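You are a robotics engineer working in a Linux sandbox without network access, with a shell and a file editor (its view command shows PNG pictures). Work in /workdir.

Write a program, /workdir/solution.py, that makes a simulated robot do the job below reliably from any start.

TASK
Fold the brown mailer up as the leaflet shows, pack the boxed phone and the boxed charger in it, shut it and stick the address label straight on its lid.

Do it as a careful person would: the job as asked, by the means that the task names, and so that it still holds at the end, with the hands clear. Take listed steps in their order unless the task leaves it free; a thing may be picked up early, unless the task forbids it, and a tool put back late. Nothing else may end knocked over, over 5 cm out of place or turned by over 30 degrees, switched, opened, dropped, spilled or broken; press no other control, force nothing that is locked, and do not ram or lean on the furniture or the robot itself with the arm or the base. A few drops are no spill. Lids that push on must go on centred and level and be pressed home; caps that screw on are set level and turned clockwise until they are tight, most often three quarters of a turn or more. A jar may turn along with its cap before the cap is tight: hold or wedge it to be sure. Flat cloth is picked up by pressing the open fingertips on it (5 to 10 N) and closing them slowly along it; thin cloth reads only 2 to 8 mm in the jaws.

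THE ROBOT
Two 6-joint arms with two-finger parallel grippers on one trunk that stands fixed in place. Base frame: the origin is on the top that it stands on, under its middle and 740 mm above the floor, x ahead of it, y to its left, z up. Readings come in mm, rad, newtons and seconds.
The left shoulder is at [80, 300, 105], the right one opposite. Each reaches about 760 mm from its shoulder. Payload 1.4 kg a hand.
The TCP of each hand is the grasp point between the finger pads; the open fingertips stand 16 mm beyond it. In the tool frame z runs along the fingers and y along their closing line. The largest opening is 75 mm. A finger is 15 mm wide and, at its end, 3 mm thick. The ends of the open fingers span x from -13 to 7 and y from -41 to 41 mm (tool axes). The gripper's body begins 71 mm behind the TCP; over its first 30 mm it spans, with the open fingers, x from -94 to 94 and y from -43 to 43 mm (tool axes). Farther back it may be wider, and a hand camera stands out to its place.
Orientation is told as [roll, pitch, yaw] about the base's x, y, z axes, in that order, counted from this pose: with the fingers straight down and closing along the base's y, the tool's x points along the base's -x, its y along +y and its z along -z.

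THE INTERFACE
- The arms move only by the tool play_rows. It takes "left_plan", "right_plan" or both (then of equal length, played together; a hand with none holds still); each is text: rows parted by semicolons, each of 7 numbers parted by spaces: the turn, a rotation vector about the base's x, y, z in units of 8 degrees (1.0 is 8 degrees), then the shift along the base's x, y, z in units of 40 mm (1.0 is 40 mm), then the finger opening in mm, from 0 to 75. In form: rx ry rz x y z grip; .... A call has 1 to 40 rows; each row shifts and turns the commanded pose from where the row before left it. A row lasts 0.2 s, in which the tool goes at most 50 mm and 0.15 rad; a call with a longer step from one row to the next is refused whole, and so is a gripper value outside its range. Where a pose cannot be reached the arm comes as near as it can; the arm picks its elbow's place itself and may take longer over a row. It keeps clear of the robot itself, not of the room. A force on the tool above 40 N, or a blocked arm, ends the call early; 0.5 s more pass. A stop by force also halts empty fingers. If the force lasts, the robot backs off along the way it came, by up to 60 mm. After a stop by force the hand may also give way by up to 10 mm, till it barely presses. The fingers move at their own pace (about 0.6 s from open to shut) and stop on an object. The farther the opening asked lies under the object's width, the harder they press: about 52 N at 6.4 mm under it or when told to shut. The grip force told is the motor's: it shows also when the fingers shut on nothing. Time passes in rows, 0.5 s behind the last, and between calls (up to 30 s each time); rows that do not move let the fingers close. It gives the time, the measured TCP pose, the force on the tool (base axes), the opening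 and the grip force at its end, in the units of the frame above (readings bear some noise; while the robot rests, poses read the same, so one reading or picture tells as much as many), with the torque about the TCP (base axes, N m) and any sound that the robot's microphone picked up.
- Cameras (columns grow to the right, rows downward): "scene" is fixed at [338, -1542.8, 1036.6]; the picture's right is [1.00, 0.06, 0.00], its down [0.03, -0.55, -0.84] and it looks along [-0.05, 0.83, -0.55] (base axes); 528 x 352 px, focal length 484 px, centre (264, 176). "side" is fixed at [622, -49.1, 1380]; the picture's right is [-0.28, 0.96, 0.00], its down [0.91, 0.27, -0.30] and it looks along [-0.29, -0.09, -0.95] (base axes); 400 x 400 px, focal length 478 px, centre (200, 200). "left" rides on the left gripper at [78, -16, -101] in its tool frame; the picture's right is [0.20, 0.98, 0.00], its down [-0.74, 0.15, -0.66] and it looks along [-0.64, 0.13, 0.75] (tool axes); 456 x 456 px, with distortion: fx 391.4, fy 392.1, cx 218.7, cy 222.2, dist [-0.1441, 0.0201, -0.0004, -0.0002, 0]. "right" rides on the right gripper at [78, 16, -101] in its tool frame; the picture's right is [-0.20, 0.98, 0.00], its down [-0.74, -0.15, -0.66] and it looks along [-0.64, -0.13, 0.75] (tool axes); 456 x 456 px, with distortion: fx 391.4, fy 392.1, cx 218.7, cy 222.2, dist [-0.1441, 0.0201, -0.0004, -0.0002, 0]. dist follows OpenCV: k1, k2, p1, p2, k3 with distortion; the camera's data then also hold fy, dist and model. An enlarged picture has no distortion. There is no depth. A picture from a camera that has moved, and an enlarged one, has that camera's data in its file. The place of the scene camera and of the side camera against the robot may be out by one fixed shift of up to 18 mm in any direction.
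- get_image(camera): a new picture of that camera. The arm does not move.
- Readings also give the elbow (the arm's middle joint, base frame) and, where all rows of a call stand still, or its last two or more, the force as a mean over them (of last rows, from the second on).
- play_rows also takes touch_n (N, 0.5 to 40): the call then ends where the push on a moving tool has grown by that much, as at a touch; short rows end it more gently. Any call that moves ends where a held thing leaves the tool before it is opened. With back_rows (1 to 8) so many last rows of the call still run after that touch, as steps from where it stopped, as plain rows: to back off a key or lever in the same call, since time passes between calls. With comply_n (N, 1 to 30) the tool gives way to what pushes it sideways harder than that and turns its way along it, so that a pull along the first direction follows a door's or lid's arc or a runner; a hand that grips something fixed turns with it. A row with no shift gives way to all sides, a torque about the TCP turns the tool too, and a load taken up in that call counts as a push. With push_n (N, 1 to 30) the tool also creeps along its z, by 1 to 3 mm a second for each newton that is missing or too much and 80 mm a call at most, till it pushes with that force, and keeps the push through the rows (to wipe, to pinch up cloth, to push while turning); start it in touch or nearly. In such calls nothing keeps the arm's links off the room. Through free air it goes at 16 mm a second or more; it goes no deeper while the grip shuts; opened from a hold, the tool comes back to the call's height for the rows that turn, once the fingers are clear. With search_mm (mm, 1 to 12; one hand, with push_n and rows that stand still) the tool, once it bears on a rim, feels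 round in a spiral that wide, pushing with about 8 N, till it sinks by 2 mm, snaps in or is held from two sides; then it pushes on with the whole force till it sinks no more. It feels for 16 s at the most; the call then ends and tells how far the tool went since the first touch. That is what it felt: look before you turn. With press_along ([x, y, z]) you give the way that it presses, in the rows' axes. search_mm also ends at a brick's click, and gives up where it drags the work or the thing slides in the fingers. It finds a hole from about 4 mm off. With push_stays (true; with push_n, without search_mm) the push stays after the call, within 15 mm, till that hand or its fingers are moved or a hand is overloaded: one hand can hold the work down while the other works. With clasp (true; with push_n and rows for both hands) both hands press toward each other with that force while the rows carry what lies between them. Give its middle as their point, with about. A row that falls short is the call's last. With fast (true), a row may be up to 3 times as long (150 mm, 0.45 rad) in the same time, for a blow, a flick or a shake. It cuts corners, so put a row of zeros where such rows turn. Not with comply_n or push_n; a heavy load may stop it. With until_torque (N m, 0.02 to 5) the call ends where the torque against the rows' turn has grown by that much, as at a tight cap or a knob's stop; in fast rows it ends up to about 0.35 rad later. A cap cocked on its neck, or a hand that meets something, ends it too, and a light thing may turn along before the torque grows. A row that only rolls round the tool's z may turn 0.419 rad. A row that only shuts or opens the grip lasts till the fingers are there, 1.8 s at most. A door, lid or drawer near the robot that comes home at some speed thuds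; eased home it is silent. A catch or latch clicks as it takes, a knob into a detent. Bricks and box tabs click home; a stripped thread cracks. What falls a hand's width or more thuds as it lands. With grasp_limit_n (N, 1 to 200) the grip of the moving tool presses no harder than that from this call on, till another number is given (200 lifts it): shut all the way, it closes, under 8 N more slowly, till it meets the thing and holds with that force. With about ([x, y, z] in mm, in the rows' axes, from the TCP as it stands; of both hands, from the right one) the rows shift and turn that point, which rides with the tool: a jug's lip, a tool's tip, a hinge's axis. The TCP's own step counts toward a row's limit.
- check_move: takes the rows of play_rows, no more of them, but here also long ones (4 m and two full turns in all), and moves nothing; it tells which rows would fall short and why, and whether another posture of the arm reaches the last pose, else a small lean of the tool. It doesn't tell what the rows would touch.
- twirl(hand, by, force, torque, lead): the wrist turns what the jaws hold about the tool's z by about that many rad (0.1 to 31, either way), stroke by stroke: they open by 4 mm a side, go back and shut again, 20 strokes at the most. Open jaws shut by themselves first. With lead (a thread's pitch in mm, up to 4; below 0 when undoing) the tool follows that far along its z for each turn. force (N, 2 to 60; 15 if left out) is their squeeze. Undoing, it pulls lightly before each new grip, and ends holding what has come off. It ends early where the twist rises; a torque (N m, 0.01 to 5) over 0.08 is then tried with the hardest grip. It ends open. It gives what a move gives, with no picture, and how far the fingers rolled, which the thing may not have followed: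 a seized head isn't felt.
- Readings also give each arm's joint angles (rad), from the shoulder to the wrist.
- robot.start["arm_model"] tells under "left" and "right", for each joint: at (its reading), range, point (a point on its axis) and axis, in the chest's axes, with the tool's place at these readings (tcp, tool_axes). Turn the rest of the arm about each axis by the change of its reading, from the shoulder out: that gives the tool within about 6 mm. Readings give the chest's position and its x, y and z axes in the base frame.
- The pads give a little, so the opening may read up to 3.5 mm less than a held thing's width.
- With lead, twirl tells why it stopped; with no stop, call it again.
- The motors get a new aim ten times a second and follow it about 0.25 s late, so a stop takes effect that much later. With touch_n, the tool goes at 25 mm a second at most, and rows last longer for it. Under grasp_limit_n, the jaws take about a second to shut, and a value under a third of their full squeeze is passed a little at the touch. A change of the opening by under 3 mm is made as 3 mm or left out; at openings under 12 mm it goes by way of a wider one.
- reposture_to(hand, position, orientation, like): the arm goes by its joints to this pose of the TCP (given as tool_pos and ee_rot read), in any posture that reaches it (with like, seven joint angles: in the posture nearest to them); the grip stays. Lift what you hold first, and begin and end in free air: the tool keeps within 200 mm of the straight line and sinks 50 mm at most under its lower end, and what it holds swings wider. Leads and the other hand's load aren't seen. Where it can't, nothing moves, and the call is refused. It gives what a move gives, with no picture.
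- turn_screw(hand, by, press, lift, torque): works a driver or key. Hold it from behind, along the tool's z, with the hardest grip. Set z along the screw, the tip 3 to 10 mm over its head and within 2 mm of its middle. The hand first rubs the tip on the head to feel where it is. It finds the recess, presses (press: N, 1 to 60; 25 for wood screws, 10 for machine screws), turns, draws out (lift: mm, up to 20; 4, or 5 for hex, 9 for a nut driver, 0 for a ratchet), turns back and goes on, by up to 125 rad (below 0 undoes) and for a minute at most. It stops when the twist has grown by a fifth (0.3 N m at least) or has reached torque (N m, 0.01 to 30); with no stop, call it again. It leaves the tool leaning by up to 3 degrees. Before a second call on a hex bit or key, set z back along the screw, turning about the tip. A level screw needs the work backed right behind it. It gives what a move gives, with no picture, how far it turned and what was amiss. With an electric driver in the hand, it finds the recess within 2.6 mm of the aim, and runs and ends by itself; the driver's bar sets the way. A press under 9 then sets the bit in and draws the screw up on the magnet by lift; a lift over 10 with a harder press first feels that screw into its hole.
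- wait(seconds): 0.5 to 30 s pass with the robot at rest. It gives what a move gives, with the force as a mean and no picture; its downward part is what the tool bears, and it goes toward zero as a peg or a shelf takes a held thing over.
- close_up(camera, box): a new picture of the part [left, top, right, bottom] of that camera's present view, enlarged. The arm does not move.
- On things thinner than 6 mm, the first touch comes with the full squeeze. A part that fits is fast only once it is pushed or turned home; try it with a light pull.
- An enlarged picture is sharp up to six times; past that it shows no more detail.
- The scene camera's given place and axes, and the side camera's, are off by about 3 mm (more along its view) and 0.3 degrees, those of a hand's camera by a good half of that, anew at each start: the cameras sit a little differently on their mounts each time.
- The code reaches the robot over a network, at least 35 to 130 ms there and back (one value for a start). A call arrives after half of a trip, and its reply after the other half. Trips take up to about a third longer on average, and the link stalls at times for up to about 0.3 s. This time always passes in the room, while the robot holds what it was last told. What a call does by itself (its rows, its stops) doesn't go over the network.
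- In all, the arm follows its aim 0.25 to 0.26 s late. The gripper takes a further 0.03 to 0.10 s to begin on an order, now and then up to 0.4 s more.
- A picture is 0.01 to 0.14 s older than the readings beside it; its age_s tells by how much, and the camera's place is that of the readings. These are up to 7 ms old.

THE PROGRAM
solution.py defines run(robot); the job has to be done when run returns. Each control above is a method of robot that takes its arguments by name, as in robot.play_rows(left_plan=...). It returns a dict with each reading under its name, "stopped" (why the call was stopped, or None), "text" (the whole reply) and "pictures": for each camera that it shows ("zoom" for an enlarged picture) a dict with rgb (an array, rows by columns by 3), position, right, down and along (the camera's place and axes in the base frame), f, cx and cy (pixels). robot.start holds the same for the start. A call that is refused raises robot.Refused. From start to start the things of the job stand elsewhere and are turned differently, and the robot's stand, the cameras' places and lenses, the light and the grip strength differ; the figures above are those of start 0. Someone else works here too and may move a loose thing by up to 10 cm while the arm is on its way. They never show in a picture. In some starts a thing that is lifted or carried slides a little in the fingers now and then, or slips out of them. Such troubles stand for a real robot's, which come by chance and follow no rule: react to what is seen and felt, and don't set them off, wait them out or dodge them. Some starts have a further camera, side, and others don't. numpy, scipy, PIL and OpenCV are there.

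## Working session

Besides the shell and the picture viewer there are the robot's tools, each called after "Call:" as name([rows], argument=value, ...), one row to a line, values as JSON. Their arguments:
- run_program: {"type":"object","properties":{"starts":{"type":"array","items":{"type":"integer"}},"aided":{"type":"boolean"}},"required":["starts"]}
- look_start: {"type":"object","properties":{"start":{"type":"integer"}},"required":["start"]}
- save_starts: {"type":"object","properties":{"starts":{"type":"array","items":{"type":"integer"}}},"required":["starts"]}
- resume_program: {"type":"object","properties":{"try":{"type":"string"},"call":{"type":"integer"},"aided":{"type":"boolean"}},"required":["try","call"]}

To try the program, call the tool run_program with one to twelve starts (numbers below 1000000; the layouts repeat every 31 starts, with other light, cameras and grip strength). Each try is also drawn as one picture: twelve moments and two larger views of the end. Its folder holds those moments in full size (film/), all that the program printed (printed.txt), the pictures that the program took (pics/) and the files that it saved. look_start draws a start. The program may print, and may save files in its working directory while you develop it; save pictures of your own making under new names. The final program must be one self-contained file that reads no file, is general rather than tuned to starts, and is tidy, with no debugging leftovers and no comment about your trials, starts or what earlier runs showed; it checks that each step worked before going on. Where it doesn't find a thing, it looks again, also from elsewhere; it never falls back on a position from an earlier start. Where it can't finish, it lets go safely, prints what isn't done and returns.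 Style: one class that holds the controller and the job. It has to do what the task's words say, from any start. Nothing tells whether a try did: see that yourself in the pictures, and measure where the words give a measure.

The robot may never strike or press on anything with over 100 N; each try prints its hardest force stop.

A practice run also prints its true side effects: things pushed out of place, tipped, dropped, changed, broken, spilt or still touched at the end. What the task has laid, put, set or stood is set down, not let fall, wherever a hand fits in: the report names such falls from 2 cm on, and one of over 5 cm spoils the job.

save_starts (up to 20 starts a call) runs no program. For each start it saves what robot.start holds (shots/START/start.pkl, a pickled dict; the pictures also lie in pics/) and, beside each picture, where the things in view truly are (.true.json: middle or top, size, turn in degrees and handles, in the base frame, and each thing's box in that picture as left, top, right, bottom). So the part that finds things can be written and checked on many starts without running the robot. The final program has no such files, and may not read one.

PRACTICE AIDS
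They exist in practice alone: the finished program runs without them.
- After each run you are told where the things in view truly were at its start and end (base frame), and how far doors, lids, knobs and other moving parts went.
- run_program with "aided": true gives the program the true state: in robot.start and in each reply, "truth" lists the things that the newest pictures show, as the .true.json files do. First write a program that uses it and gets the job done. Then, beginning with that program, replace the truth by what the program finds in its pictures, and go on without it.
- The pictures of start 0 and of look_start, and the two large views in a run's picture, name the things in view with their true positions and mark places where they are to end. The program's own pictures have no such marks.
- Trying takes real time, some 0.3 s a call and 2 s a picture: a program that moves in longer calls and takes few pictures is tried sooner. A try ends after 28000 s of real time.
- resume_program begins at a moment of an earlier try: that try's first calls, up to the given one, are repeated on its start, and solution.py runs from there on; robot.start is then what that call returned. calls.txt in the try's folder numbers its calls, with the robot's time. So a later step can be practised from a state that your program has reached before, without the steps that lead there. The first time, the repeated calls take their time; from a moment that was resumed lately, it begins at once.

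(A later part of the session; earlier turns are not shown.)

```bash
cd /workdir && cat src/e_find.py src/z_dev.py dev/y1.py mk.sh tools/off.py
```

```text
    # ---------------------------------------------------------------- finding things

    def find_blank(self, view):
        """Take the flat blank to be where a view shows it, and return whether it does."""
        self.box = flat_pose(250, 0, 0)
        for xs, ys, yaws, span in ((range(-120, 140, 20), range(-480, 500, 20), range(0, 360, 8), 16),
                                   (range(-18, 19, 6), range(-18, 19, 6), range(-8, 9, 2), 6)):
            motions = self.box @ flat_pose(*grid(xs, ys, yaws).T) @ inverse(self.box)
            self.box = self.search([view], lambda _: self.mailer_outline(view, self.box, {}), motions, span) @ self.box
        support = self.support([view], lambda _: self.mailer_outline(view, self.box, {}), 6)
        return len(support) > 100 and support.mean() > 0.5

    def sight(self, view, reaches):
        """The mailer's pose in a camera's frame, and the weights that its six numbers deserve."""
        seen = inverse(view.eye) @ self.box
        spread = (3, 3, 3, 12, 12, 12) if view.camera in HANDS else (0.4, 0.4, 1, 12, 12, 12)
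        change, information = self.fit(
            [view], lambda _, change: self.mailer_outline(view, view.eye @ from_six(change) @ seen, self.folds),
            spread, reaches)
        seen = from_six(change) @ seen
        support = self.support([view], lambda _: self.mailer_outline(view, view.eye @ seen, self.folds))
        doubt = np.linalg.inv(information + 1e-4 * np.eye(6)) + np.diag(np.repeat((0.1, 0.6), 3) ** 2)
        return seen, np.linalg.cholesky(np.linalg.inv(doubt)).T * (len(support) > 40 and support.mean() > 0.6)

    def calibrate(self, views, reaches):
        """Find the joints' offsets, the cameras' errors and the mailer's pose that agree best with the views."""
        sights = [self.sight(view, reaches) for view in views]
        box, cameras = self.box, list(self.camera_error)

        def misses(numbers):
            self.box = box @ flat_pose(*numbers[:3])
            parts = numbers[3:].reshape(-1, 6)
            self.joint_offset, self.camera_error = dict(zip(HANDS, parts)), dict(zip(cameras, parts[2:]))
            shifts = [rotate(eye_of(self.cameras[name]), self.camera_error[name][3:]) for name in self.fixed_cameras]
            seen = [weights @ six_numbers(inverse(self.eye(view)) @ self.box @ inverse(place))
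                    for view, (place, weights) in zip(views, sights)]
            spreads = [(0.2, 0.2, 0.2, 1.5, 1.5, 1.5) if name in HANDS else (0.3, 0.3, 0.3, 12, 12, 12) for name in cameras]
            return np.concatenate([*[miss / (1 + miss @ miss / 20) ** 0.25 for miss in seen], np.ravel(parts[:2]) / 1.5,
                                   np.ravel(parts[2:] / spreads), (shifts[0] - shifts[-1]) / 5, numbers[:3] / 100])

        start = np.concatenate([(0, 0, 0), *self.joint_offset.values(), *self.camera_error.values()])
        misses(least_squares(misses, start, max_nfev=8).x)
        for view in views:
            view.eye = self.eye(view)
        return [view for view, (_, weights) in zip(views, sights) if weights.any()]

    def viewpoints(self, hand, points, count):
        """Unlike postures high over the table, in which a hand's camera sees many of some points."""
        x, y, z, camera, lean, roll = self.random.uniform((-200, -330, 120, 0, -45, -45), (200, 330, 300, 360, 30, 45),
                                                          (20000, 6)).T
        poses = tip_pose(tool_axes(camera, lean, roll), points.mean(0) * (1, 1, 0) + vec(x, y, z))
        poses = poses[self.solve(hand, poses)[1] > 12][:1500]
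        poses = poses[self.trouble(hand, poses, self.surroundings(), 0, self.balls_now(OTHER[hand]), 12) == 0]
        local = apply(inverse(poses @ self.hand_camera[hand]), points)
        x, y = np.moveaxis(local[..., :2] / np.maximum(local[..., 2:], 1), -1, 0)
        worth = ((abs(x) < 0.52) & (y > -0.52) & (y < 0.35) & (local[..., 2] < 600)).mean(1)
        joints, chosen, unlike = self.solve(hand, poses)[0], [], np.full(len(poses), 3.0)
        for _ in range(count):
            chosen.append(np.argmax(worth * unlike))
            unlike = np.minimum(unlike, norm((joints - joints[chosen[-1]]) * (2, 2, 2, 1, 1.5, 0.5)))
        return poses[sorted(chosen, key=lambda k: joints[k, 5])]

    def find_edge(self, views):
        rough = self.search(views, lambda _: self.edge_outline(0), shift(vec(np.arange(250, 600, 4), 0, 0)), 6)[0, 3]
        self.edge = rough + self.fit(views, lambda _, change: self.edge_outline(rough + change[0]), [10], (8, 4))[0][0]

    def find_thing(self, name, views, near=None):
        """Look for a thing on the whole table, or near a pose. Returns whether the views show it."""
        frame = WORLD if near is None else near
        sweeps = [(range(40, int(self.edge) + 40, 12), range(-850, 620, 12), range(0, 360, 18), 9) if near is None else
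                  (range(-130, 131, 10), range(-130, 131, 10), range(0, 360, 12), 8),
                  (range(-12, 13, 3), range(-12, 13, 3), range(-16, 17, 4), 4)]
        for xs, ys, yaws, span in sweeps:
            motions = frame @ flat_pose(*grid(xs, ys, yaws).T) @ inverse(frame)
            frame = self.search(views, lambda _: self.thing_outline(name, frame, 16), motions, span) @ frame
        frame = frame @ flat_pose(*self.fit(
            views, lambda _, change: self.thing_outline(name, frame @ flat_pose(*change)), (6, 6, 6), (6, 3))[0])
        support = self.support(views, lambda _: self.thing_outline(name, frame), 3)
        found = len(support) > 30 and support.mean() > 0.65
        if found:
            self.things[name] = frame
            if name == 'label':
                self.things['feeder'] = frame @ shift((-LABEL_ON_FEEDER, 0, 0))
        return found

    def survey(self):
        """Find the blank, learn the arms' and the cameras' errors from it, and find the table's edge and the things."""
        views = [self.view(camera, picture) for camera, picture in self.cameras.items()]
        require(any(self.find_blank(view) for view in views if view.camera not in HANDS), 'the mailer was not found')
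        points = self.mailer_points()[::6]
        self.clear_view(points)
        close = [self.zoom(camera, points) for camera in self.fixed_cameras]
        for hand in HANDS:
            for viewpoint in self.viewpoints(hand, points, 6):
                self.travel(hand, viewpoint, 0)
                close.append(self.snap(hand))
            self.clear_view(points, [hand])
        self.calibrate(close, (30, 20, 12, 6, 3))
        self.calibrate(close, (10, 5, 3))
        views += [self.snap(camera) for camera in self.fixed_cameras]
        for view in views:
            view.eye = self.eye(view)
        self.find_edge(views + close)
        for name in LOOKS:
            self.find_thing(name, [view for view in views if view.camera not in HANDS])

import pickle, base64, traceback, zlib, time
np.set_printoptions(precision=1, suppress=True, linewidth=200)
SKIP=('left_','right_','time','chest','right joints','left joints','hardest press','stops so far')
NAMES={'front wall':'front','back wall':'back','lid':'lid','tuck flap':'flap'}
for w,s_ in(('left',-1),('right',1)):
    NAMES.update({w+' front ear':('front ear',s_),w+' back ear':('back ear',s_),w+' outer wall':('outer',s_),w+' wall top':('rim',s_),w+' inner wall':('inner',s_)})
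TN={'phone':'boxed phone','charger':'boxed charger','label':'address label','feeder':'label feeder'}
def short(k): return k if isinstance(k,str) else ''.join(w[0] for w in k[0].split())+'+-'[k[1]<0]
def true_state(truth,near):
    m=truth['brown mailer']; y=yaw_of(near); F={}
    for k,t in truth.items():
        if 'now' in t: F[NAMES.get(k) or (('wing',-1 if 'left' in k else 1) if 'left' in k or 'right' in k else 'flap')]=t['now'] or 0.
    return flat_pose(m['centre'][0],m['centre'][1],y+wrap(m['yaw']-90-y,180)),F
def xyy(M): return np.r_[M[:2,3],yaw_of(M)]
class Proxy:
    def __init__(s,robot,dev): s.r,s.d=robot,dev; s.start=robot.start; s.Refused=robot.Refused
    def __getattr__(s,name):
        def call(**k):
            r=getattr(s.r,name)(**k); s.d.n+=1; s.d.note(r); return r
        return call
class Dev(MailerJob):
    def __init__(s,robot):
        s.f=open('log.txt','w'); s.rec=[]; s.n=0; s.truth={}; s.shown=0; s.dry='dry' in vars(type(robot)); robot=Proxy(robot,s)
        if 'STATE' in globals():
            s.__dict__.update(pickle.loads(zlib.decompress(base64.b64decode(STATE)))); s.robot=robot; s.reading=robot.start; s.sheet=s.flat_sheet()
        else: MailerJob.__init__(s,robot)
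        s.note(robot.start)
    def log(s,*a): print(*a,file=s.f,flush=True)
    def at(s): return f"#{s.n} {s.reading['time']:.0f}s"
    def note(s,r):
        for t in r.get('truth',[]) or []: s.truth[t['name'].replace('brown mailer ','')]=dict(t,at=s.n)
    def take(s,r):
        MailerJob.take(s,r)
        extra=[l for l in r['text'].split('\n') if not l.startswith(SKIP) and 'changed by as much' not in l and l.strip()]
        if extra: s.log('   >>',s.at(),' | '.join(extra).replace('; the commanded pose is now the measured one','').replace(' (the readings are from after the stop)','')[:200])
    def state(s,tag='',hands=HANDS):
        for h in hands:
            R=s.box[:3,:3].T
            s.log(f"{s.at()} {tag} {h[0]} tip{apply(inverse(s.box),s.tip(h))} lag{R@s.lag(h)} F{R@s.force(h)} w{s.opening(h)}")
    def view(s,cam,p):
        s.rec.append(dict(cam=cam,pic=dict(p,rgb=cv2.imencode('.png',p['rgb'][:,:,::-1])[1]),n=s.n,r={k:v for k,v in s.reading.items() if k not in('pictures','text','truth','arm_model')},truth=dict(s.truth),box=s.box,folds=dict(s.folds),things=dict(s.things),edge=s.edge,jo=dict(s.joint_offset),ce=dict(s.camera_error)))
        return MailerJob.view(s,cam,p)
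    def angles(s,tag=''):
        if 'brown mailer' not in s.truth: return s.log(f'  E{s.at()}',tag,xyy(s.box),' '.join(f'{short(k)}={v:.0f}' for k,v in s.folds.items() if abs(v)>3))
        B,F=true_state(s.truth,s.box); d=xyy(s.box)-xyy(B); d[2]=wrap(d[2])
        s.log(f'  T{s.at()}',tag,xyy(B).round(),'err',d,*['TILT',s.truth['brown mailer']['tilt']]*bool(s.truth['brown mailer']['tilt']),' '.join(f"{short(k)}={F[k]:.0f}"+(f'({s.folds[k]-F[k]:+.0f})' if abs(s.folds[k]-F[k])>3.5 else '') for k in HINGES if k in F and max(abs(F[k]),abs(s.folds[k]))>4))
    def errors(s):
        out=[]
        for n,F in s.things.items():
            T=s.truth.get(TN.get(n))
            if T and n!='feeder': out.append(f"{n} {np.r_[F[:2,3]-T['centre'][:2],wrap(yaw_of(F)-T['yaw']+90*(n=='label'),180)]}")
        return ' '.join(out)
    def mark(s,name):
        s.wait(0.5)
        st={k:v for k,v in s.__dict__.items() if k not in('robot','f','rec','reading','shown','sheet','dry')}
        st['cameras']={k:dict(v,rgb=np.zeros(v['rgb'].shape,np.uint8)) for k,v in s.cameras.items()}
        open(f'mark_{name}.txt','w').write(f'{s.n}\n'+base64.b64encode(zlib.compress(pickle.dumps(st))).decode())
def run(robot):
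    c=Dev(robot); t=time.time()
    try: exp(c)
    except Exception: c.log(traceback.format_exc()[-900:])
    finally: c.log('end',c.at(),f'real {time.time()-t:.0f} cpu {time.process_time():.0f}'); pickle.dump(c.rec,open('rec.pkl','wb'))
def exp(c):
    c.survey(); c.angles('survey'); c.log('edge',round(c.edge,1),c.errors(),*c.joint_offset.values())
    h='right' if c.box[1,3]<0 else 'left'
    for F in(8,16,26):
        hd=bearing(c.box[:3,3]-c.arms[h].foot)
        P,k=c.plan(h,[stop([-10,0,7],tool_axes(hd+180-yaw_of(c.box),0),(0,20,30),opening=60)]); P=P[0]
        c.travel(h,raised(P,25),60); c.move(h,P); c.move(h,rest=6,push_n=F,press_along=[0,0,-1]); t0=c.tip(h); b0=np.array(c.truth['brown mailer']['centre'])
        c.nudge(h,vec(0,OUTWARD[h]*40*(-1 if F!=16 else 1),0),step=4,rest=2,push_n=F,press_along=[0,0,-1]); t1=c.tip(h); f=c.force(h); c.rise(h,25)
        c.zoom('side' if 'side' in c.cameras else 'scene',c.mailer_points()); c.log('drag',F,'tip0',t0[2].round(1),t1-t0,np.array(c.truth['brown mailer']['centre'])-b0,f); c.box=true_state(c.truth,c.box)[0]
#!/bin/bash
# mk.sh experiment.py [mark file]
cd /workdir; cat src/[a-y]_*.py src/z_dev.py $1 > solution.py
if [ -n "$2" ]; then echo "STATE='$(tail -1 $2)'" >> solution.py; echo "resume $(dirname $2) call $(head -1 $2)"; fi
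python3 -m py_compile solution.py
import glob,pickle,sys,os,json,time
exec(compile(''.join(open(f).read() for f in sorted(glob.glob('/workdir/src/[a-y]_*.py'))),'SRC','exec'))
np.set_printoptions(precision=1, suppress=True, linewidth=200)
sys.path.insert(0,'/workdir/tools')
from mont import mont
class Fake:
    def __init__(s,k): s.start=pickle.load(open(f'/workdir/shots/{k}/start.pkl','rb'))
def truth(s):
    th={}
    for c in ['scene','side','left','right']:
        for t in json.load(open(f'/workdir/shots/{s}/pics/000_{c}.true.json'))['things']: th[t['name']]=t
    return th
```

```bash
cd /workdir && cat dev/h.py | cut -c1-260
```

```text
def setup(c,k=13,edge=398):
    if k in OFF: c.joint_offset={'left':np.array(OFF[k][0]),'right':np.array(OFF[k][1])}
    c.anchor(*HANDS); c.sync(); c.edge=edge
    for n,m in(('feeder','label feeder'),('phone','boxed phone'),('charger','boxed charger')):
        if m in c.truth: t=c.truth[m]; c.things[n]=(flat_pose(*t['centre'][:2],t['yaw']),np.array(t['size']))
def up(P,z): return shift(0,0,z)@P
def plan(c,h,stops,opening=0,point=TIP,tag='',skip=(),other=True,**kw):
    "stops: (place in box frame, axes in box frame, give, folds)"
    out=[]; info=[]
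    for p,R,give,folds in stops:
        P,t,d=c.reach(h,apply(c.box,p),c.box[:3,:3]@R,give,c.surroundings(folds=folds,skip=skip),point,opening=opening,other=c.balls_now(OTHER[h]) if other else None,**kw)
        out.append(P); info.append(f'{t:.0f}/{d:.1f}')
    c.log('  plan',tag,h[0],' '.join(info)); return out
def hold(c,h,p,R,force=20,grip=50,give=(10,15,30),other=False):
    P,=plan(c,h,[([*p,CARD+4],R,give,{})],grip,tag='hold',also=[(0,0,25)],other=other)
    c.travel(h,up(P,25),grip); c.move(h,P); c.move(h,rest=9,push_n=force,press_along=[0,0,-1],push_stays=True,tag='hold')
def rise(c,h,z=30,grip=None):
    c.anchor(h); c.nudge(h,[0,0,z],step=12,grip=grip); c.anchor(h)
def away(c,h):
    s=1 if h=='left' else -1
    c.travel(h,tip_pose(tool_axes(180,20),[330,s*330,170]))
def grab_wall(c,h,Y,side,lean=10,depth=28):
    a=c.folds['front']
    P,=plan(c,h,[([66.4+(63-depth)*cos(a),Y,64.5-depth],tool_axes(90*side,lean),(0,20,0),{})],40,tag='grab',skip=['front'],also=[(0,0,45)])
    c.travel(h,up(P,45),40); c.move(h,P,step=10); c.move(h,grip=0,tag='grabbed')
def carry(c,h,boxes,lift=7,side=1,lean=10):
    G=inverse(c.box)@c.aim[h]; W=[]
    for B in boxes: W.append(up(B@G,lift))
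    c.move(h,up(c.aim[h],lift),step=5); c.move(h,*W,step=10); c.move(h,boxes[-1]@G,step=4,tag='carried'); c.box=boxes[-1]
def carry2(c,h,goal,Y,side,lean,depth=28):
    a=c.folds['front']; G=tip_pose(tool_axes(90*side,lean),[66.4+(63-depth)*cos(a),Y,64.5-depth])
    c.log('  carry trouble',[round(c.trouble(h,between(c.box,goal,t)@G,c.surroundings(between(c.box,goal,t),skip=['front']),0,c.balls_now(OTHER[h]))) for t in(0,.5,1)])
    P=c.box@G; c.travel(h,up(P,45),40); c.move(h,P,step=10); c.move(h,grip=0)
    c.move(h,up(P,7),step=5); c.move(h,*[up(between(c.box,goal,t)@G,7) for t in(.25,.5,.75,1)],step=10); c.move(h,goal@G,step=4); c.box=goal
    c.move(h,grip=30); rise(c,h,50)
def side_axes(s,phi,lean): return rotation([-s*phi,0,0])@tool_axes(0,lean)
def ear(c,h,s,f,last=145,phi=40,lean=20,show=True):
    n=('front ear' if f>0 else 'back ear',s); g=(10,15,20)
    at=lambda e,r=42,hh=38,off=4:apply(panel_pose(n,{**c.folds,n:e}),[f*(66.4+hh),s*(104.8+r),-off])
    R=side_axes(s,phi,lean)
    W=plan(c,h,[(at(0,60,70,30),R,g,{}),(at(0,off=28),R,g,{})]+[(at(e),R,g,{n:e}) for e in np.linspace(0,last,7)]+[(at(last-70,50,75),R,g,{n:85})],skip=[n],tag=short(n))
    c.travel(h,W[0],0); c.move(h,*W[1:9],step=8,tag='ear'); c.strain(h,W[8],most=15,within=2); c.state('ear',[h]); c.see('ear',rad=170,show=show)
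    c.move(h,W[7],W[6],W[9],step=10); c.see('ear off',rad=170,show=False); c.sync()
def ear(c,h,s,f,last=150,lean=20,show=True,secs=0):
    n=('front ear' if f>0 else 'back ear',s); g=(10,15,20)
    at=lambda e,r=50,hh=16,off=4:apply(panel_pose(n,{**c.folds,n:e}),[f*(66.4+hh),s*(104.8+r),-off])
    R=lambda e:side_axes(s,np.interp(e,[60,130],[52,25]),lean)
    W=plan(c,h,[(at(min(0,c.folds[n]),60,60,30),R(0),g,{}),(at(min(0,c.folds[n]),off=25),R(0),g,{})]+[(at(e,hh=np.interp(e,[60,130],[16,24])),R(e),g,{n:e}) for e in np.linspace(0,last,7)]+[(at(last-70,50,75),R(130),g,{n:85})],skip=[n],tag=short(n))
    c.travel(h,W[0],0); c.move(h,*W[1:9],step=8,tag='ear'); c.strain(h,W[8],most=15,within=2); c.state('ear',[h]); c.see('ear',rad=170,show=show)
    if secs: c.take(c.robot.wait(seconds=secs))
    c.move(h,W[7],W[6],W[9],step=10); c.see('ear off',rad=170,show=False); c.sync()
def things(c):
    for n,m in(('feeder','label feeder'),('phone','boxed phone'),('charger','boxed charger'),('label','address label')):
        if m in c.truth: t=c.truth[m]; c.things[n]=(flat_pose(*t['centre'][:2],t['yaw']),np.array([*t['size'][:2],78 if n=='label' else t['size'][2]]))

def local(c,h): return apply(inverse(c.box),c.tip(h))
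def crease(c,h,f,Y,goal=153,secs=10):
    n='front' if f>0 else 'back'; g=(10,10,10); H=lambda r:tool_axes(90,0,-f*r)
    arc=lambda a,r:vec(f*(66.4+r*cos(a)),Y,r*sin(a))
    W=plan(c,h,[([f*125,Y,30],H(56),g,{})]+[(arc(a,44)-[f*8*sin(a),0,0],H(56),g,{}) for a in(65,85,100,115)]+[(arc(a,48)+3*vec(f*sin(a),0,-cos(a))-[f*10,0,0],H(45),g,{}) for a in(130,140)],skip=[n,'lid','flap',('wing',1),('wing',-1),(n+' ear',1),(n+' ear',-1)]
    c.travel(h,W[0],0); c.move(h,*W[1:],step=10,tag='in')
    for k in range(10):
        p=local(c,h); a=np.degrees(np.arctan2(p[2]-1.5,f*p[0]-66.4))
        if a>goal or norm(c.force(h))>28: break
        c.nudge(h,c.box[:3,:3]@vec(-f*0.6,0,-0.8)*np.clip(1.3*(goal+1-a),2,8),step=4)
    c.state(f'polar {a:.0f}',[h]); c.take(c.robot.wait(seconds=secs)); c.see('held',show=False)
    c.move(h,*W[:0:-1],W[0],step=10); c.see('off',show=False)
def stand_lid(c,h,s,bend=22):
    g=(10,10,15); R=side_axes(s,78,-5); sk=['lid','back',('wing',s),('back ear',s),'flap']
    at=lambda b,l,off:apply(panel_pose('lid',{'back':b,'lid':l}),[-129.3-45,s*72,-off])
    b,l=c.folds['back'],c.folds['lid']
    W=plan(c,h,[(at(b,l,30)+[0,s*110,0],R,g,{}),(at(b,l,25),R,g,{}),(at(90,l,7),R,g,{'back':90}),(at(90,0,7),R,g,{'back':90,'lid':0}),(at(90,bend,7),R,g,{'back':90,'lid':bend})],skip=sk,tag='lid')
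    c.travel(h,W[0],0); c.move(h,*W[1:],step=8); c.strain(h,W[-1],most=15,within=2); c.state('lid',[h]); c.see('lid',rad=200)
    c.move(h,W[3],W[2],W[0],step=10); c.see('lid off',show=False); c.sync()
def nudge_front(c,h,s):
    g=(10,15,20); R=side_axes(s,30,25)
    W=plan(c,h,[([105,s*75,75],R,g,{}),([100,s*75,45],R,g,{}),([66,s*75,45],R,g,{})],skip=['front',('front ear',s)],tag='nudge')
    c.travel(h,W[0],0); c.move(h,*W[1:],step=8,tag='nudge'); c.see('nudge',show=False); c.move(h,W[1],W[0],step=10); c.see('nudge off',show=False); c.sync()
def side(c,h,s,X=-20,X2=None,lean=22,u=112):
    g=(0,12,0); sk=[(n,s) for n in('outer','rim','inner','front ear','back ear')]; X2=X if X2 is None else X2
    R=lambda phi:side_axes(s,phi,lean)
    arc=lambda a,r=103:[X+(X2-X)*min(1,a/50),s*(108.2+r*cos(a)-14*sin(a)*(a<60)),1.5+r*sin(a)]
    W=plan(c,h,[([X,s*265,25],R(54),g,{}),([X,s*260,-12],R(54),g,{}),([X,s*212,-12],R(54),g,{})]+[(arc(a),R(54),g,{}) for a in(10,30,50,70,88)],skip=sk,tag='side')
    c.travel(h,W[0],0); c.move(h,*W[1:],step=8,tag='raised'); c.see('raised',rad=170)
    if c.truth[('left' if s<0 else 'right')+' outer wall']['now']<40: return
    for U,L in(((84,94),(124,54)),((72,78),(u+3,44)),((69,62),(u,40)),((73,48),(u,35)),((82,37),(u,31)),((92,31),(u-1,30))):
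        d=np.subtract(L,U); w=norm(d); phi=np.degrees(np.arctan2(-d[1],d[0]))
        P,=plan(c,h,[([X2,s*L[0],L[1]],R(phi),g,{})],w,point=(-3,-s*w/2,16),skip=sk,tag=f'phi {phi:.0f} w {w:.0f}')
        lag=apply(c.aim[h],TIP)-c.tip(h)
        if not c.move(h,shift(0.7*lag)@P,grip=[w],step=5): c.move(h,P,grip=[w],step=5)
        c.strain(h,P,most=18,within=2,tries=2); c.state('roll',[h]); c.see(f'roll{U[1]}',rad=150,show=U[1]<40)
    P,=plan(c,h,[([X2,s*105,30],R(0),g,{})],10,skip=sk)
    c.mark('rolled')
    if not c.move(h,P,grip=0,step=5,rest=3,tag='squeeze'): c.move(h,P,grip=0,step=5,rest=3,tag='squeeze')
    c.see('squeeze',rad=150)
    c.move(h,grip=30); rise(c,h,60); c.see('off',rad=170)

def flatten(c,h,f,goal=158,secs=10,tag=''):
    "press a leaning wall down"
    for k in range(12):
        F=c.box[:3,:3].T@c.force(h); p=local(c,h)+0.3*F; a=np.degrees(np.arctan2(p[2]-1.5,f*p[0]-66.4))-3
        if a>goal or norm(F)>30: break
        c.nudge(h,c.box[:3,:3]@vec(-f*0.3,0,-0.95)*np.clip(1.1*(goal+1-a),2,7),step=4)
    c.state(f'{tag} est {a:.0f}',[h]); c.take(c.robot.wait(seconds=secs)); c.see('held',show=False)
def ear(c,h,s,f,last=150,lean=20,show=False,secs=10):
    n=('front ear' if f>0 else 'back ear',s); g=(10,15,20); w={n[0].split()[0]:90}; e0=min(0,c.folds[n])
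    at=lambda e,r=50,hh=16,off=4:apply(panel_pose(n,{**w,n:e}),[f*(66.4+hh),s*(104.8+r),-off])
    R=lambda e:side_axes(s,np.interp(e,[60,130],[52,25]),lean)
    W=plan(c,h,[(at(e0,60,70,32),R(0),g,{}),(at(e0,off=28),R(0),g,{})]+[(at(e,hh=np.interp(e,[60,130],[16,24])),R(e),g,{n:e}) for e in np.linspace(e0,last,8)]+[(at(last-70,50,75),R(130),g,{n:85})],skip=[n],tag=short(n))
    c.travel(h,W[0],0); c.move(h,*W[1:10],step=8); c.strain(h,W[9],most=15,within=2); c.state('ear',[h]); c.see('ear',rad=170,show=show)
    if secs: c.take(c.robot.wait(seconds=secs))
    c.move(h,W[8],W[7],W[10],step=10); c.see('ear off',rad=170,show=False); c.sync()

def overfold(c,h,f,Y,R,goal=160,secs=10):
    n='front' if f>0 else 'back'; g=(10,12,12); a0=c.folds[n]
    arc=lambda a,r,off=0:vec(f*(66.4+r*cos(a)+off*sin(a)),Y,1.5+r*sin(a)-off*cos(a))
    W=plan(c,h,[(arc(a0,50,35)+[0,0,10],R(a0),g,{})]+[(arc(a,48,-4),R(a),g,{}) for a in np.linspace(a0,140,6)],skip=[n,'lid','flap',('wing',1),('wing',-1),(n+' ear',1),(n+' ear',-1)],tag='over')
    c.travel(h,W[0],0); c.move(h,*W[1:],step=10)
    for k in range(12):
        F=c.box[:3,:3].T@c.force(h); p=local(c,h)+0.3*F; u=vec(f*p[0]-66.4,p[2]-1.5); a=bearing(u)
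        if a>goal or norm(F)>28: break
        d=arc(min(goal+2,a+9),48)-p; d[1]=0
        c.nudge(h,c.box[:3,:3]@(d*1.3),step=4)
    c.state(f'est {a:.0f} k {k}',[h]); c.take(c.robot.wait(seconds=secs)); c.see('held',c=(0,0,60))
    c.move(h,*W[::-1],step=10); c.see('off',show=False); c.sync()

def bear(c,h,f,goal,secs=10,r=50):
    arc=lambda a:vec(f*(66.4+r*cos(a)),0,1.5+r*sin(a))
    for k in range(12):
        F=c.box[:3,:3].T@c.force(h); p=local(c,h)+0.3*F; u=vec(f*p[0]-66.4,p[2]-1.5); a=bearing(u)
        if a>goal-1 or norm(F)>28: break
        d=arc(min(goal+1,a+8))-p; d[1]=0
        c.nudge(h,c.box[:3,:3]@(d*1.3),step=4)
    c.state(f'est {a:.0f} k {k}'); c.take(c.robot.wait(seconds=secs)); c.see('held',c=(0,0,60),show=False)
def overfold(c,h,f,Y,R,goal=160,secs=10):
    n='front' if f>0 else 'back'; g=(10,12,12); a0=c.folds[n]
    arc=lambda a,r,off=0:vec(f*(66.4+r*cos(a)+off*sin(a)),Y,1.5+r*sin(a)-off*cos(a))
    W=plan(c,h,[(arc(a0,50,35)+[0,0,10],R(a0),g,{})]+[(arc(a,50,-2),R(a),g,{}) for a in np.linspace(a0,135,6)],skip=[n,'lid','flap',('wing',1),('wing',-1),(n+' ear',1),(n+' ear',-1)],tag='over')
    c.travel(h,W[0],0); c.move(h,*W[1:],step=10); bear(c,h,f,goal,secs)
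    c.move(h,*W[::-1],step=10); c.see('off',show=False); c.sync()

def keep_on(c,h,*path,**k):
    for _ in range(3):
        if c.move(h,*path,**k): return True
        if 'left the tool' not in c.reading['text']: return False
        path=path[-1:]
def side(c,h,s,X=-15,X2=15,lean=25,u=112):
    g=(0,12,0); sk=[(n,s) for n in('outer','rim','inner','front ear','back ear')]
    R=lambda phi:side_axes(s,phi,lean)
    arc=lambda a,r=103:[X+(X2-X)*min(1,a/50),s*(108.2+r*cos(a)-14*sin(a)*(a<60)),1.5+r*sin(a)]
    W=plan(c,h,[([X,s*265,25],R(54),g,{}),([X,s*260,-12],R(54),g,{}),([X,s*212,-12],R(54),g,{})]+[(arc(a),R(54),g,{}) for a in(10,30,50,70,88)],skip=sk,tag='side')
    c.travel(h,W[0],0); c.move(h,*W[1:],step=8,tag='raised'); c.see('raised',rad=170,show=False)
    for U,L in(((84,94),(124,54)),((72,78),(u+3,44)),((69,62),(u,40)),((71,44),(u,33)),((78,27),(u,22)),((84,15),(u,14))):
        d=np.subtract(L,U); w=norm(d); phi=np.degrees(np.arctan2(-d[1],d[0]))
        P,t,_=c.reach(h,apply(c.box,[X2,s*L[0],L[1]]),c.box[:3,:3]@R(phi),g,c.surroundings(skip=sk),(-3,-s*w/2,16),opening=w,margin=0)
        keep_on(c,h,shift(0.7*(apply(c.aim[h],TIP)-c.tip(h)))@P,grip=[w],step=5)
        c.strain(h,P,most=15,within=3,tries=1); c.state('roll',[h]); c.see(f'roll{U[1]}',rad=150,show=False)
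    at=lambda z:c.reach(h,apply(c.box,[X2,s*105.5,z]),c.box[:3,:3]@R(0),g,c.surroundings(skip=sk),opening=9,margin=0)[0]
    keep_on(c,h,at(16),grip=0,rest=4,step=4,grasp_limit_n=12,tag='squeeze'); c.see('squeeze',rad=150,show=False)
    keep_on(c,h,at(28),step=3,rest=3,tag='up'); c.see('up',rad=150,show=False)
    keep_on(c,h,at(28),rest=2,grasp_limit_n=4); keep_on(c,h,at(14),step=2,tag='down'); c.see('down',rad=150,show=False)
    c.move(h,grip=30,grasp_limit_n=200); rise(c,h,75); c.see('off',rad=170); c.sync()

def side(c,h,s,X=-15,X2=15,lean=25,u=112):
    g=(0,12,0); sk=[(n,s) for n in('outer','rim','inner','front ear','back ear')]
    R=lambda phi:side_axes(s,phi,lean)
    arc=lambda a,r=103:[X+(X2-X)*min(1,a/50),s*(108.2+r*cos(a)-14*sin(a)*(a<60)),1.5+r*sin(a)]
    W=plan(c,h,[([X,s*265,25],R(54),g,{}),([X,s*260,-12],R(54),g,{}),([X,s*212,-12],R(54),g,{})]+[(arc(a),R(54),g,{}) for a in(10,30,50,70,88)],skip=sk,tag='side')
    c.travel(h,W[0],0); c.move(h,*W[1:],step=8,tag='raised'); c.see('raised',rad=170,show=False)
    for U,L in(((84,94),(124,54)),((72,78),(u+3,44)),((69,62),(u,40)),((71,44),(u,33)),((78,27),(u,22)),((84,15),(u,14))):
        d=np.subtract(L,U); w=norm(d); phi=np.degrees(np.arctan2(-d[1],d[0]))
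        P,t,_=c.reach(h,apply(c.box,[X2,s*L[0],L[1]]),c.box[:3,:3]@R(phi),g,c.surroundings(skip=sk),(-3,-s*w/2,16),opening=w,margin=0)
        keep_on(c,h,shift(0.7*(apply(c.aim[h],TIP)-c.tip(h)))@P,grip=[w],step=5)
        c.strain(h,P,most=15,within=3,tries=1); c.state('roll',[h])
    at=lambda y,z:c.reach(h,apply(c.box,[X2,s*y,z]),c.box[:3,:3]@R(0),g,c.surroundings(skip=sk),opening=9,margin=0)[0]
    keep_on(c,h,at(103,21),grip=[17],rest=2,step=3,tag='squeeze'); c.see('squeeze',rad=150,show=False)
    keep_on(c,h,at(105.5,29),grip=[8],step=3,rest=2,tag='up'); c.see('up',rad=150,show=False)
    keep_on(c,h,at(105.5,29),grip=16,rest=2); keep_on(c,h,at(105.5,38),step=4); keep_on(c,h,at(105.5,38),grip=0,rest=3,grasp_limit_n=4,tag='light'); keep_on(c,h,at(105.5,24),step=2,tag='down'); c.see('down',rad=150,show=False)
    c.move(h,grip=30,grasp_limit_n=200); rise(c,h,75); c.see('off',rad=170); c.sync()

def edge_axes(s,t,cam=-1):
    z=vec(cos(t),-s*sin(t),0); x=cam*vec(-sin(t),-s*cos(t),0)
    return np.c_[x,np.cross(z,x),z]
def fold_stop(c,n,folds,p,R,give):
    M=panel_pose(n,{**c.folds,**folds}); return (apply(M,p),M[:3,:3]@R,give,folds)
def flap(c,h,s,last=122,t=55,secs=10):
    l=c.folds['lid']; R=edge_axes(s,t); p=vec(-273,s*45,1.5); g=(0,0,0); sk=['flap','lid']; f0=c.folds['flap']
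    st=[fold_stop(c,'flap',{'flap':f0},p-70*R[:,2],R,(0,15,0))]+[fold_stop(c,'flap',{'flap':f,'lid':l-12*f/last},p,R,(0,5,0)) for f in np.linspace(f0,last,8)]
    st+=[fold_stop(c,'flap',{'flap':70,'lid':l-6},p-d*R[:,2],R,(10,15,10) if d else g) for d in(0,62)]
    W=plan(c,h,st,20,skip=sk,tag='flap')
    c.travel(h,W[0],36); c.move(h,W[1],step=10,tag='at'); c.move(h,grip=0); c.move(h,*W[2:9],step=8,tag='bent'); c.see('flap',c=(-60,0,130),rad=200)
    c.take(c.robot.wait(seconds=secs)); c.move(h,W[7],W[6],W[9],step=10); c.move(h,grip=30); c.move(h,W[10],step=10); c.see('flap off',c=(-60,0,130),rad=200,show=False); c.sync()
< truncated lines 193-212 >
...)
    R=edge_axes(s,80); at=lambda Y,w:fold_stop(c,'lid',{},[-195,s*Y,w/2-5],R,g)
    W=plan(c,h,[at(160,46),at(96.4-deep,46),at(96.4-deep,nip),at(96.4-deep,75),at(150,75)],46,skip=sk,tag='nip')
    c.travel(h,W[0],46); c.move(h,W[1],step=8,tag='in')
    keep_on(c,h,W[2],grip=[nip],step=3,rest=2,tag='nip'); c.see('nip',c=(-60,0,130),rad=200,show=False)
    if secs2: c.take(c.robot.wait(seconds=secs2))
    c.move(h,W[3],grip=[75],step=5); c.see('open',c=(-60,0,130),rad=200,show=False); c.move(h,W[4],step=10); c.see('nip off',c=(-60,0,130),rad=200); c.sync()
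def wing(c,h,s,last=98,t=85,secs=0,deep=36,nip=12,secs2=3):
    n=('wing',s); R=edge_axes(s,t); p=vec(-188,s*116,1.5); g=(0,6,0); sk=[n,'lid']; w0=c.folds.get(n,0)
    Y=rotation([s*12,0,0])
    st=[fold_stop(c,n,{n:w0},p-50*R[:,2]+[0,0,6],Y@R,(8,10,0))]+[fold_stop(c,n,{n:w0},p,Y@R,g)]+[fold_stop(c,n,{n:w},p,R,g) for w in np.linspace(w0,last,7)[1:]]
    st+=[fold_stop(c,n,{n:55},p-d*R[:,2],R,g) for d in(0,50)]
    W=plan(c,h,st,20,skip=sk,tag='wing')
    c.travel(h,W[0],40); c.move(h,W[1],step=10,tag='at'); c.move(h,grip=3); c.move(h,*W[2:8],step=8,tag='bent'); c.see('wing',c=(-60,0,130),rad=200)
    if secs: c.take(c.robot.wait(seconds=secs))
    c.move(h,W[6],W[5],W[8],step=10); c.move(h,grip=30); c.move(h,W[9],step=10); c.see('wing off',c=(-60,0,130),rad=200,show=False); c.sync()
    R=edge_axes(s,80); at=lambda y,w,k=1:fold_stop(c,'lid',{},[-195,s*y,w/2-6],rotation([s*12*k,0,0])@R,(6,8,0))
    W=plan(c,h,[at(150,33),at(96.4-deep,33,.5),at(96.4-deep,nip,0),at(96.4-deep,75,.5),at(120,75),at(150,75,1.5)],46,skip=sk,tag='nip')
    c.travel(h,W[0],33); c.move(h,W[1],step=8,tag='in'); c.see('in',c=(-60,0,130),rad=200,show=False)
    keep_on(c,h,W[2],grip=[nip],step=3,rest=2,tag='nip'); c.see('nip',c=(-60,0,130),rad=200,show=False)
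    if secs2: c.take(c.robot.wait(seconds=secs2))
    c.move(h,W[3],grip=[75],step=5); c.see('open',c=(-60,0,130),rad=200,show=False); c.move(h,*W[4:],step=10); c.see('nip off',c=(-60,0,130),rad=200); c.sync()
    away(c,h)

def pack(c,name,z0,h='right',cam=90):
    frame,size=c.things[name]; y=yaw_of(frame)+(90 if size[1]>size[0] else 0); sh=c.arms[h]['point'][0]
    y=y+180*(cos(y-bearing(frame[:3,3]-sh))>0); w=min(size[:2]); zt=max(4,size[2]-15)
    P=tip_pose(tool_axes(y,0),frame[:3,3]+[12*cos(y),12*sin(y),zt])
    A,t,d=c.reach(h,apply(P,TIP)+[0,0,40],P[:3,:3],(10,15,0),c.surroundings(),opening=75); c.log(name,size,y,'pick',t,d,c.solve(h,P)[1])
    c.travel(h,A,75); c.move(h,up(P,20),P,step=8); c.anchor(h); c.strain(h,P,most=8,within=1.5,tries=1,); c.move(h,grip=w-4,rest=2,tag='grip')
    F0=c.force(h); c.move(h,A,step=8,tag='lift'); c.log('weight',c.force(h)-F0); del c.things[name]
    W=plan(c,h,[([12,20*sin(cam),z0+zt+z],tool_axes(cam,0),g,{}) for z,g in((95,(12,15,0)),(45,(5,8,0)),(3,(0,0,0)))],w)
    A2,t,d=c.reach(h,apply(A,TIP)+[0,0,70],P[:3,:3],(10,20,0),c.surroundings(),opening=75); c.move(h,A2)
    c.travel(h,W[0]); c.move(h,*W[1:],step=8,tag='down'); c.move(h,rest=3,push_n=3,tag='set'); c.move(h,grip=min(75,w+12)); c.anchor(h); c.move(h,W[1],W[0],step=12); c.see(name,show=False)
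    c.log(np.array(apply(inverse(c.box),c.truth['boxed '+name]['centre'])),c.truth['boxed '+name]['yaw']-yaw_of(c.box))
def funnel(c,lam,f,a,b,t=0,s=1,Y=0):
    "lid finger at a from the crease, flap finger at b"
    C=vec(-66.4+129.7*cos(lam),64.5+129.7*sin(lam)); n=lambda q:vec(cos(q),sin(q))
    U=C-a*n(lam)+1.5*n(lam+90); L=C+b*n(lam-f)+1.5*n(lam-f+90)
    return U,L
def jaws(U,L,Y,s,t):
    d=np.subtract(L,U); w=norm(d); m=(np.add(U,L))/2
    return ([m[0],Y,m[1]],rotation([0,-bearing(d),0])@tool_axes(90*s,t)),w

def shut(c,h,s,t=20,Y=0,stop=True):
    sk=['lid','flap',('wing',1),('wing',-1)]; o=OTHER[h]; l0=90-c.folds['lid']; n=lambda q:vec(cos(q),sin(q)); g=(4,20,4)
    C=lambda lam:vec(-66.4,64.5)+129.7*n(lam)
    def straddle(U,lam,q=0): return (*jaws(U,U+75*n(q),Y,s,t)[0],g,{'lid':90-lam})
    st=[straddle(C(l0)+[-14,50],l0),straddle(C(l0)+[-14,-20],l0)]+[straddle(C(a)+[-4,-22],a) for a in np.linspace(l0,80,3)]+[straddle(funnel(c,a,70,25,0)[0],a,q) for a,q in((65,0),(52,3),(42,6))]
    W=plan(c,h,st,75,skip=sk,tag='pull')
    c.travel(h,W[0],75); c.move(h,*W[1:5],step=8,tag='80'); c.see('80',c=(0,0,80),rad=170,show=False); c.move(h,*W[5:],step=8,tag='42'); c.see('42',c=(0,0,80),rad=170); c.sync()
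    if stop:
        R=rotation([0,-24,0])@side_axes(-s,0,0)@np.eye(3); R=rotation([0,-24,0])@tool_axes(-90*s,45)
        W=plan(c,o,[([-100,Y,50],R,(8,12,8),{}),([-70,Y,38],R,(8,12,8),{})],skip=['back'],tag='stop')
        c.travel(o,W[0],0); c.move(o,W[1],step=5,tag='stop'); c.see('stop',c=(0,0,80),rad=170,show=False); c.sync()
    for lam,f,a,b in((40,72,25,42),(34,90,30,42),(28,112,35,42),(19,112,35,32)):
        (p,R),w=jaws(*funnel(c,lam,f,a,b),Y,s,t); P,=plan(c,h,[(p,R,g,{'lid':90-lam,'flap':f})],w,skip=sk)
        keep_on(c,h,P,grip=[w],step=4); c.strain(h,P,most=12,within=2,tries=1); c.state(f'{lam} {f}',[h]); c.see(f'f{lam}',c=(0,0,80),rad=150,show=lam<30)
    U=funnel(c,17,0,35,0)[0]; U2=vec(32,66); U3=vec(32,58)
    W=plan(c,h,[(*jaws(U,U+42*n(-10),Y,s,t)[0],g,{}),(*jaws(U,U+75*n(0),Y,s,t)[0],g,{}),(*jaws(U2,U2+75*n(0),Y,s,t)[0],g,{})],60,skip=sk+['front'])
    keep_on(c,h,W[0],step=4); keep_on(c,h,W[1],grip=[75],step=4); keep_on(c,h,W[2],step=4,tag='home'); c.see('home',c=(0,0,80),rad=150,show=False)
    c.move(h,rest=6,push_n=10,press_along=[0,0,-1],tag='press'); c.see('pressed',c=(0,0,80),rad=150,show=False); c.take(c.robot.wait(seconds=10))
    rise(c,h,70); c.see('free',c=(0,0,80),rad=150,show=False)
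    if stop: c.anchor(o); c.nudge(o,c.box[:3,:3]@vec(-30,0,40))
    away(c,h); away(c,o); c.see('shut',c=(0,0,60),rad=150); c.see('shut','scene',c=(0,0,60),rad=150); c.sync()

def why(c,h,P,blocks,opening):
    q,room=c.solve(h,P); b=c.balls(h,P,q,opening); g=gaps(b,blocks); i=4+g[4:].argmin()
    k=int(np.argmin([gaps(b[i:i+1],(blocks[0][k:k+1],blocks[1][k:k+1]))[0] for k in range(len(blocks[0]))]))
    o=c.balls_now(OTHER[h]); ap=(np.linalg.norm(b[:,None,:3]-o[:,:3],axis=2)-b[:,3:]-o[:,3])
    return f'room {room:.0f} q{np.degrees(q).round()} ball {i} at {apply(inverse(c.box),b[i,:3])} gap {g[i]:.0f} block at {apply(inverse(c.box),blocks[0][k][:3,3])} apart {ap.min():.0f}'
def plan(c,h,stops,opening=0,point=TIP,tag='',skip=(),other=True,**kw):
    out=[]; info=[]
    for p,R,give,folds in stops:
        B=c.surroundings(folds=folds,skip=skip)
        P,t,d=c.reach(h,apply(c.box,p),c.box[:3,:3]@R,give,B,point,opening=opening,other=c.balls_now(OTHER[h]) if other else None,**kw)
        out.append(P); info.append(f'{t:.0f}/{d:.1f}')
        if t>5: c.log('    why',tag,len(out)-1,why(c,h,P,B,opening))
    c.log('  plan',tag,h[0],' '.join(info)); return out
def shut(c,h,s,t=20,Y=0,a=32,b=38,F=116):
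    sk=['lid','flap',('wing',1),('wing',-1)]; n=lambda q:vec(cos(q),sin(q)); l0=90-c.folds['lid']; g=(0,12,0)
    def at(lam,off=4,a=a):
        p=vec(-66.4,64.5)+(129.7-a)*n(lam)+off*n(lam+90)
        return ([p[0],Y,p[1]],rotation([0,np.interp(lam,[38,111],[-38,-48]),0])@tool_axes(90*s,t),(6,15,10) if lam>45 else g,{'lid':90-lam})
    W=plan(c,h,[at(l0,25,-30),at(l0,18)]+[at(l,np.interp(l,[38,80],[1.5,4])) for l in np.linspace(l0,38,6)],0,skip=['lid'],tag='pull')
    c.travel(h,W[0],0); c.move(h,*W[1:],step=8,tag='38'); c.see('38',c=(0,0,80),rad=150,show=False)
    def go(U,L,tag,show=False,fix=True):
        (p,R),w=jaws(U,L,Y,s,t); P,=plan(c,h,[(p,R,g,{})],w,skip=sk+['front'])
        keep_on(c,h,P,grip=[w],step=4)
        c.state(tag,[h]); c.see(tag,c=(0,0,80),rad=150,show=show)
    U,L=funnel(c,38,c.folds['flap'],a,b); w=norm(L-U)
    go(U,U+w*n(38),'open'); go(U,U+w*n(15),'rock'); go(U,L,'touch',True)
    for lam,f in((35,92),(30,F),(24,F)): go(*funnel(c,lam,f,a,b),f'f{lam}',lam==24)
    U,L=funnel(c,20,F,a,b); go(U,L,'f20'); w=norm(L-U)
    go(U,U+w*n(25),'let'); U=funnel(c,10,F,a,b)[0]; go(U,U+w*n(15),'10'); U=funnel(c,0,F,a,b)[0]; go(U,U+w*n(8),'0')
    c.move(h,rest=6,push_n=10,press_along=[0,0,-1],tag='press'); c.see('pressed',c=(0,0,80),rad=150,show=False); c.take(c.robot.wait(seconds=10))
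    rise(c,h,70); c.see('free',c=(0,0,80),rad=150,show=False)
    away(c,h); c.see('shut',c=(0,0,60),rad=150); c.see('shut','scene',c=(0,0,60),rad=130); c.sync()

def lid_down(c,h,s,t=20,Y=0,last=10,secs=6):
    n=lambda q:vec(cos(q),sin(q)); l0=90-c.folds['lid']
    def at(lam,off=4,a=32):
        p=vec(-66.4,64.5)+(129.7-a)*n(lam)+off*n(lam+90)
        return ([p[0],Y,p[1]],rotation([0,np.interp(lam,[10,111],[-15,-48]),0])@tool_axes(90*s,t),(6,15,10),{'lid':90-lam})
    W=plan(c,h,[at(l0,25,-30),at(l0,18)]+[at(l,np.interp(l,[38,80],[1.5,4])) for l in np.linspace(l0,last,8)]+[at(50,25)],0,skip=['lid'],tag='pull')
    c.travel(h,W[0],0); c.move(h,*W[1:-1],step=8,tag='down'); c.see('down',c=(0,0,80),rad=150,show=False); c.take(c.robot.wait(seconds=secs))
    c.move(h,W[-3],W[-4],W[-1],step=8); c.see('rest',c=(0,0,80),rad=150,show=False); c.sync()
def shut(c,h,s,t=20,Y=0,a=32,b=36,F=116):
    sk=['lid','flap',('wing',1),('wing',-1)]; n=lambda q:vec(cos(q),sin(q)); l0=90-c.folds['lid']; g=(0,12,0); f0=c.folds['flap']
    def P(U,L):
        (p,R),w=jaws(U,L,Y,s,t); return plan(c,h,[(p,R,g,{})],w,skip=sk+['front'])[0],w
    def go(U,L,tag,show=False,step=3):
        M,w=P(U,L); keep_on(c,h,M,grip=[w],step=step)
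        c.state(tag,[h]); c.see(tag,c=(0,0,80),rad=150,show=show)
    U,L=funnel(c,l0,f0,a,b); d=bearing(L-U)+8; U=U+20*n(l0+90)
    M,w=P(U,U+72*n(d)); c.travel(h,M,72)
    l1=l0-6; U,L=funnel(c,l1,f0,a,b); go(U,U+72*n(d-6),'on',step=5)
    U,L=funnel(c,36,f0,a,b); go(U,L,'touch',True)
    for lam,f in((35,92),(32,F),(24,F),(19,F)): go(*funnel(c,lam,f,a,b),f'f{lam}',lam==19)
    U,L=funnel(c,17,F,a,b); w=norm(L-U)
    go(U,U+w*n(-15),'let'); U=funnel(c,10,F,a,b)[0]; go(U,U+w*n(10),'10'); U=funnel(c,0,F,a,b)[0]; go(U,U+w*n(10),'0')
    c.move(h,rest=6,push_n=8,press_along=[0,0,-1],tag='press'); c.see('pressed',c=(0,0,80),rad=150,show=False); c.take(c.robot.wait(seconds=10))
    rise(c,h,70); c.see('free',c=(0,0,80),rad=150,show=False)
    away(c,h); c.see('shut',c=(0,0,60),rad=150); c.see('shut','scene',c=(0,0,60),rad=130); c.sync()
def shut(c,h,s,t=20,Y=0,a=32,b=36,F=116):
    sk=['lid','flap',('wing',1),('wing',-1)]; n=lambda q:vec(cos(q),sin(q)); l0=90-c.folds['lid']; g=(0,12,0); f0=c.folds['flap']
    def P(U,L):
        (p,R),w=jaws(U,L,Y,s,t); return plan(c,h,[(p,R,g,{})],w,skip=sk+['front'])[0],w
    def go(U,L,tag,show=False,step=3,keep=0.8):
        M,w=P(U,L); keep_on(c,h,shift(keep*(apply(c.aim[h],TIP)-c.tip(h)))@M,grip=[w],step=step); c.strain(h,M,most=25,within=2,tries=2)
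        c.state(tag,[h]); c.see(tag,c=(0,0,80),rad=150,show=show); c.box=c.true_box()
    U,L=funnel(c,l0,f0,a,b); d=bearing(L-U)-12; U=U+25*n(l0+90)
    M,w=P(U,U+75*n(d)); c.travel(h,M,75)
    U,L=funnel(c,38,f0,a,b); go(U,L,'touch',True)
    for lam,f in((37,92),(34,F),(26,F),(19,F)): go(*funnel(c,lam,f,a,b),f'f{lam}',lam==19)
    U,L=funnel(c,17,F,a,b); w=norm(L-U)
    go(U,U+w*n(-15),'let',keep=0); U=funnel(c,10,F,a,b)[0]; go(U,U+w*n(5),'10'); U=funnel(c,1,F,a,b)[0]; go(U,U+w*n(5),'0')
    c.move(h,rest=6,push_n=8,press_along=[0,0,-1],tag='press'); c.see('pressed',c=(0,0,80),rad=150,show=False)
    rise(c,h,30); c.see('free',c=(0,0,80),rad=150,show=False)
    away(c,h); c.see('shut',c=(0,0,60),rad=150); c.see('shut','scene',c=(0,0,60),rad=130); c.sync()

def label_axes(s,tilt,dev=0):
    "label frame: x toward the overhang; the tool points to s*y and down, its camera toward -x"
    z=vec(0,s*cos(tilt),-sin(tilt)); x=vec(-1,0,0)
    return rotation([0,0,-s*dev])@np.c_[x,np.cross(z,x),z]
def take_label(c,hands=HANDS):
    t=c.truth['address label']; L=flat_pose(*t['centre'][:2],t['yaw']-90)@shift(0,0,75); best=[]
    c.things.pop('label',None)
    for h in hands:
        for s in(1,-1):
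            for tilt in(25,30,35,40,45):
                for dev in(-10,0,10,20,30):
                    P=L@tip_pose(label_axes(s,tilt,dev),[36,-s*16,-2],(0,0,16))
                    tr=c.trouble(h,P,c.surroundings(),26,c.balls_now(OTHER[h]),margin=3)
                    best.append((tr+(tilt/20)**2+(dev/20)**2,tr,h,s,tilt,dev,P))
    best.sort(key=lambda b:b[0]); [c.log('  opt',*b[:6]) for b in best[:4]]
    _,_,h,s,tilt,dev,P=best[0]
    A=shift(L[:3,:3]@vec(25,-s*25,5))@P
    c.travel(h,A,30); c.move(h,P,step=6); c.strain(h,P,most=8,within=1,tries=2); c.state('at',[h]); c.pic(h,'at'); c.zoom('side',L[:3,3],110,'at')
    c.move(h,grip=0,rest=2,tag='pinch'); c.pic(h,'pinch')
    for k,d in enumerate(([5,0,12],[0,0,15],[10,0,20],[20,0,40])):
        keep_on(c,h,shift(L[:3,:3]@vec(*d))@c.aim[h],step=4); c.state('peel',[h]); c.pic(h,f'peel{k}'); c.log(c.truth['address label'])
    c.zoom('side',c.tip(h),110,'off'); c.zoom('scene',c.tip(h),110,'off'); c.log(c.truth['address label'],c.truth['label feeder'])
    c.held=(h,s,tilt,dev)
def lay_label(c):
    h,s,tilt,dev=c.held; o=OTHER[h]
    def lab(tag,show=True):
        c.see(tag,c=(0,10,66),rad=110,show=show); t=c.truth['address label']; c.log('   label',apply(inverse(c.true_box()),t['centre']),round(wrap(t['yaw']-90-yaw_of(c.true_box()),180),1),t['tilt'],t['foot_top_z'])
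    P,t,d=c.reach(h,c.tip(h)+[-20,-60,20],c.tool(h)[:3,:3],(25,25,25),c.surroundings()); c.anchor(h); c.move(h,P,step=8)
    best=[]
    for tl in(25,30,35,40,45,50):
      for yaw in(0,180):
        G=c.box@flat_pose(0,20,yaw)@shift(0,0,66)
        P=G@tip_pose(label_axes(s,tl,dev),[36,-s*16,6],(0,0,16))
        best.append((sum(c.trouble(h,up(P,z),c.surroundings(),0,None,margin=3) for z in(0,30))+(tl/20)**2,tl,yaw,P,G))
    best.sort(key=lambda b:b[0]); c.log(best[0][:3],best[1][:3]); _,tl,yaw,P,G=best[0]
    A,t,d=c.reach(h,apply(P,TIP)+[0,0,75],P[:3,:3],(15,15,15),c.surroundings())
    c.things['safe']=(c.box,vec(140,220,110)); c.travel(h,A); del c.things['safe']; lab('over'); c.pic(h,'over')
    z=46*sin(tl)
    c.move(h,up(P,z+8),step=6); c.strain(h,up(P,z+8),most=8,within=1); lab('near',False)
    c.move(h,shift(apply(c.aim[h],TIP)-c.tip(h))@up(P,z-8),step=4); lab('touch',False)
    c.move(h,shift(apply(c.aim[h],TIP)-c.tip(h))@shift(G[:3,:3]@vec(0,-s*46*(1-cos(tl))*0.7,0))@P,step=4,tag='down'); lab('down'); c.pic(h,'down')
    Q=plan(c,o,[(apply(inverse(c.box)@G,[-18,s*8,zz]),tool_axes(90 if o=='right' else -40,30),(25,25,60),{}) for zz in(35,4)],skip=['lid'],tag='press')
    c.travel(o,Q[0],0); c.move(o,Q[1],step=6); c.move(o,rest=6,push_n=5,press_along=[0,0,-1],push_stays=True,tag='press'); lab('pressed'); c.mark('pressed')
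    c.move(h,up(c.aim[h],5),grip=[12],rest=2,step=3); lab('open'); c.pic(h,'open')
    for k in range(3):
        keep_on(c,h,shift(G[:3,:3]@vec(8,-s*10,2))@c.aim[h],step=3); c.state('out',[h]); lab('out'); 
    c.pic(h,'out'); rise(c,h,20); away(c,h); rise(c,o,30); lab('free'); away(c,o); c.see('end','scene',c=(0,10,66),rad=100)
```

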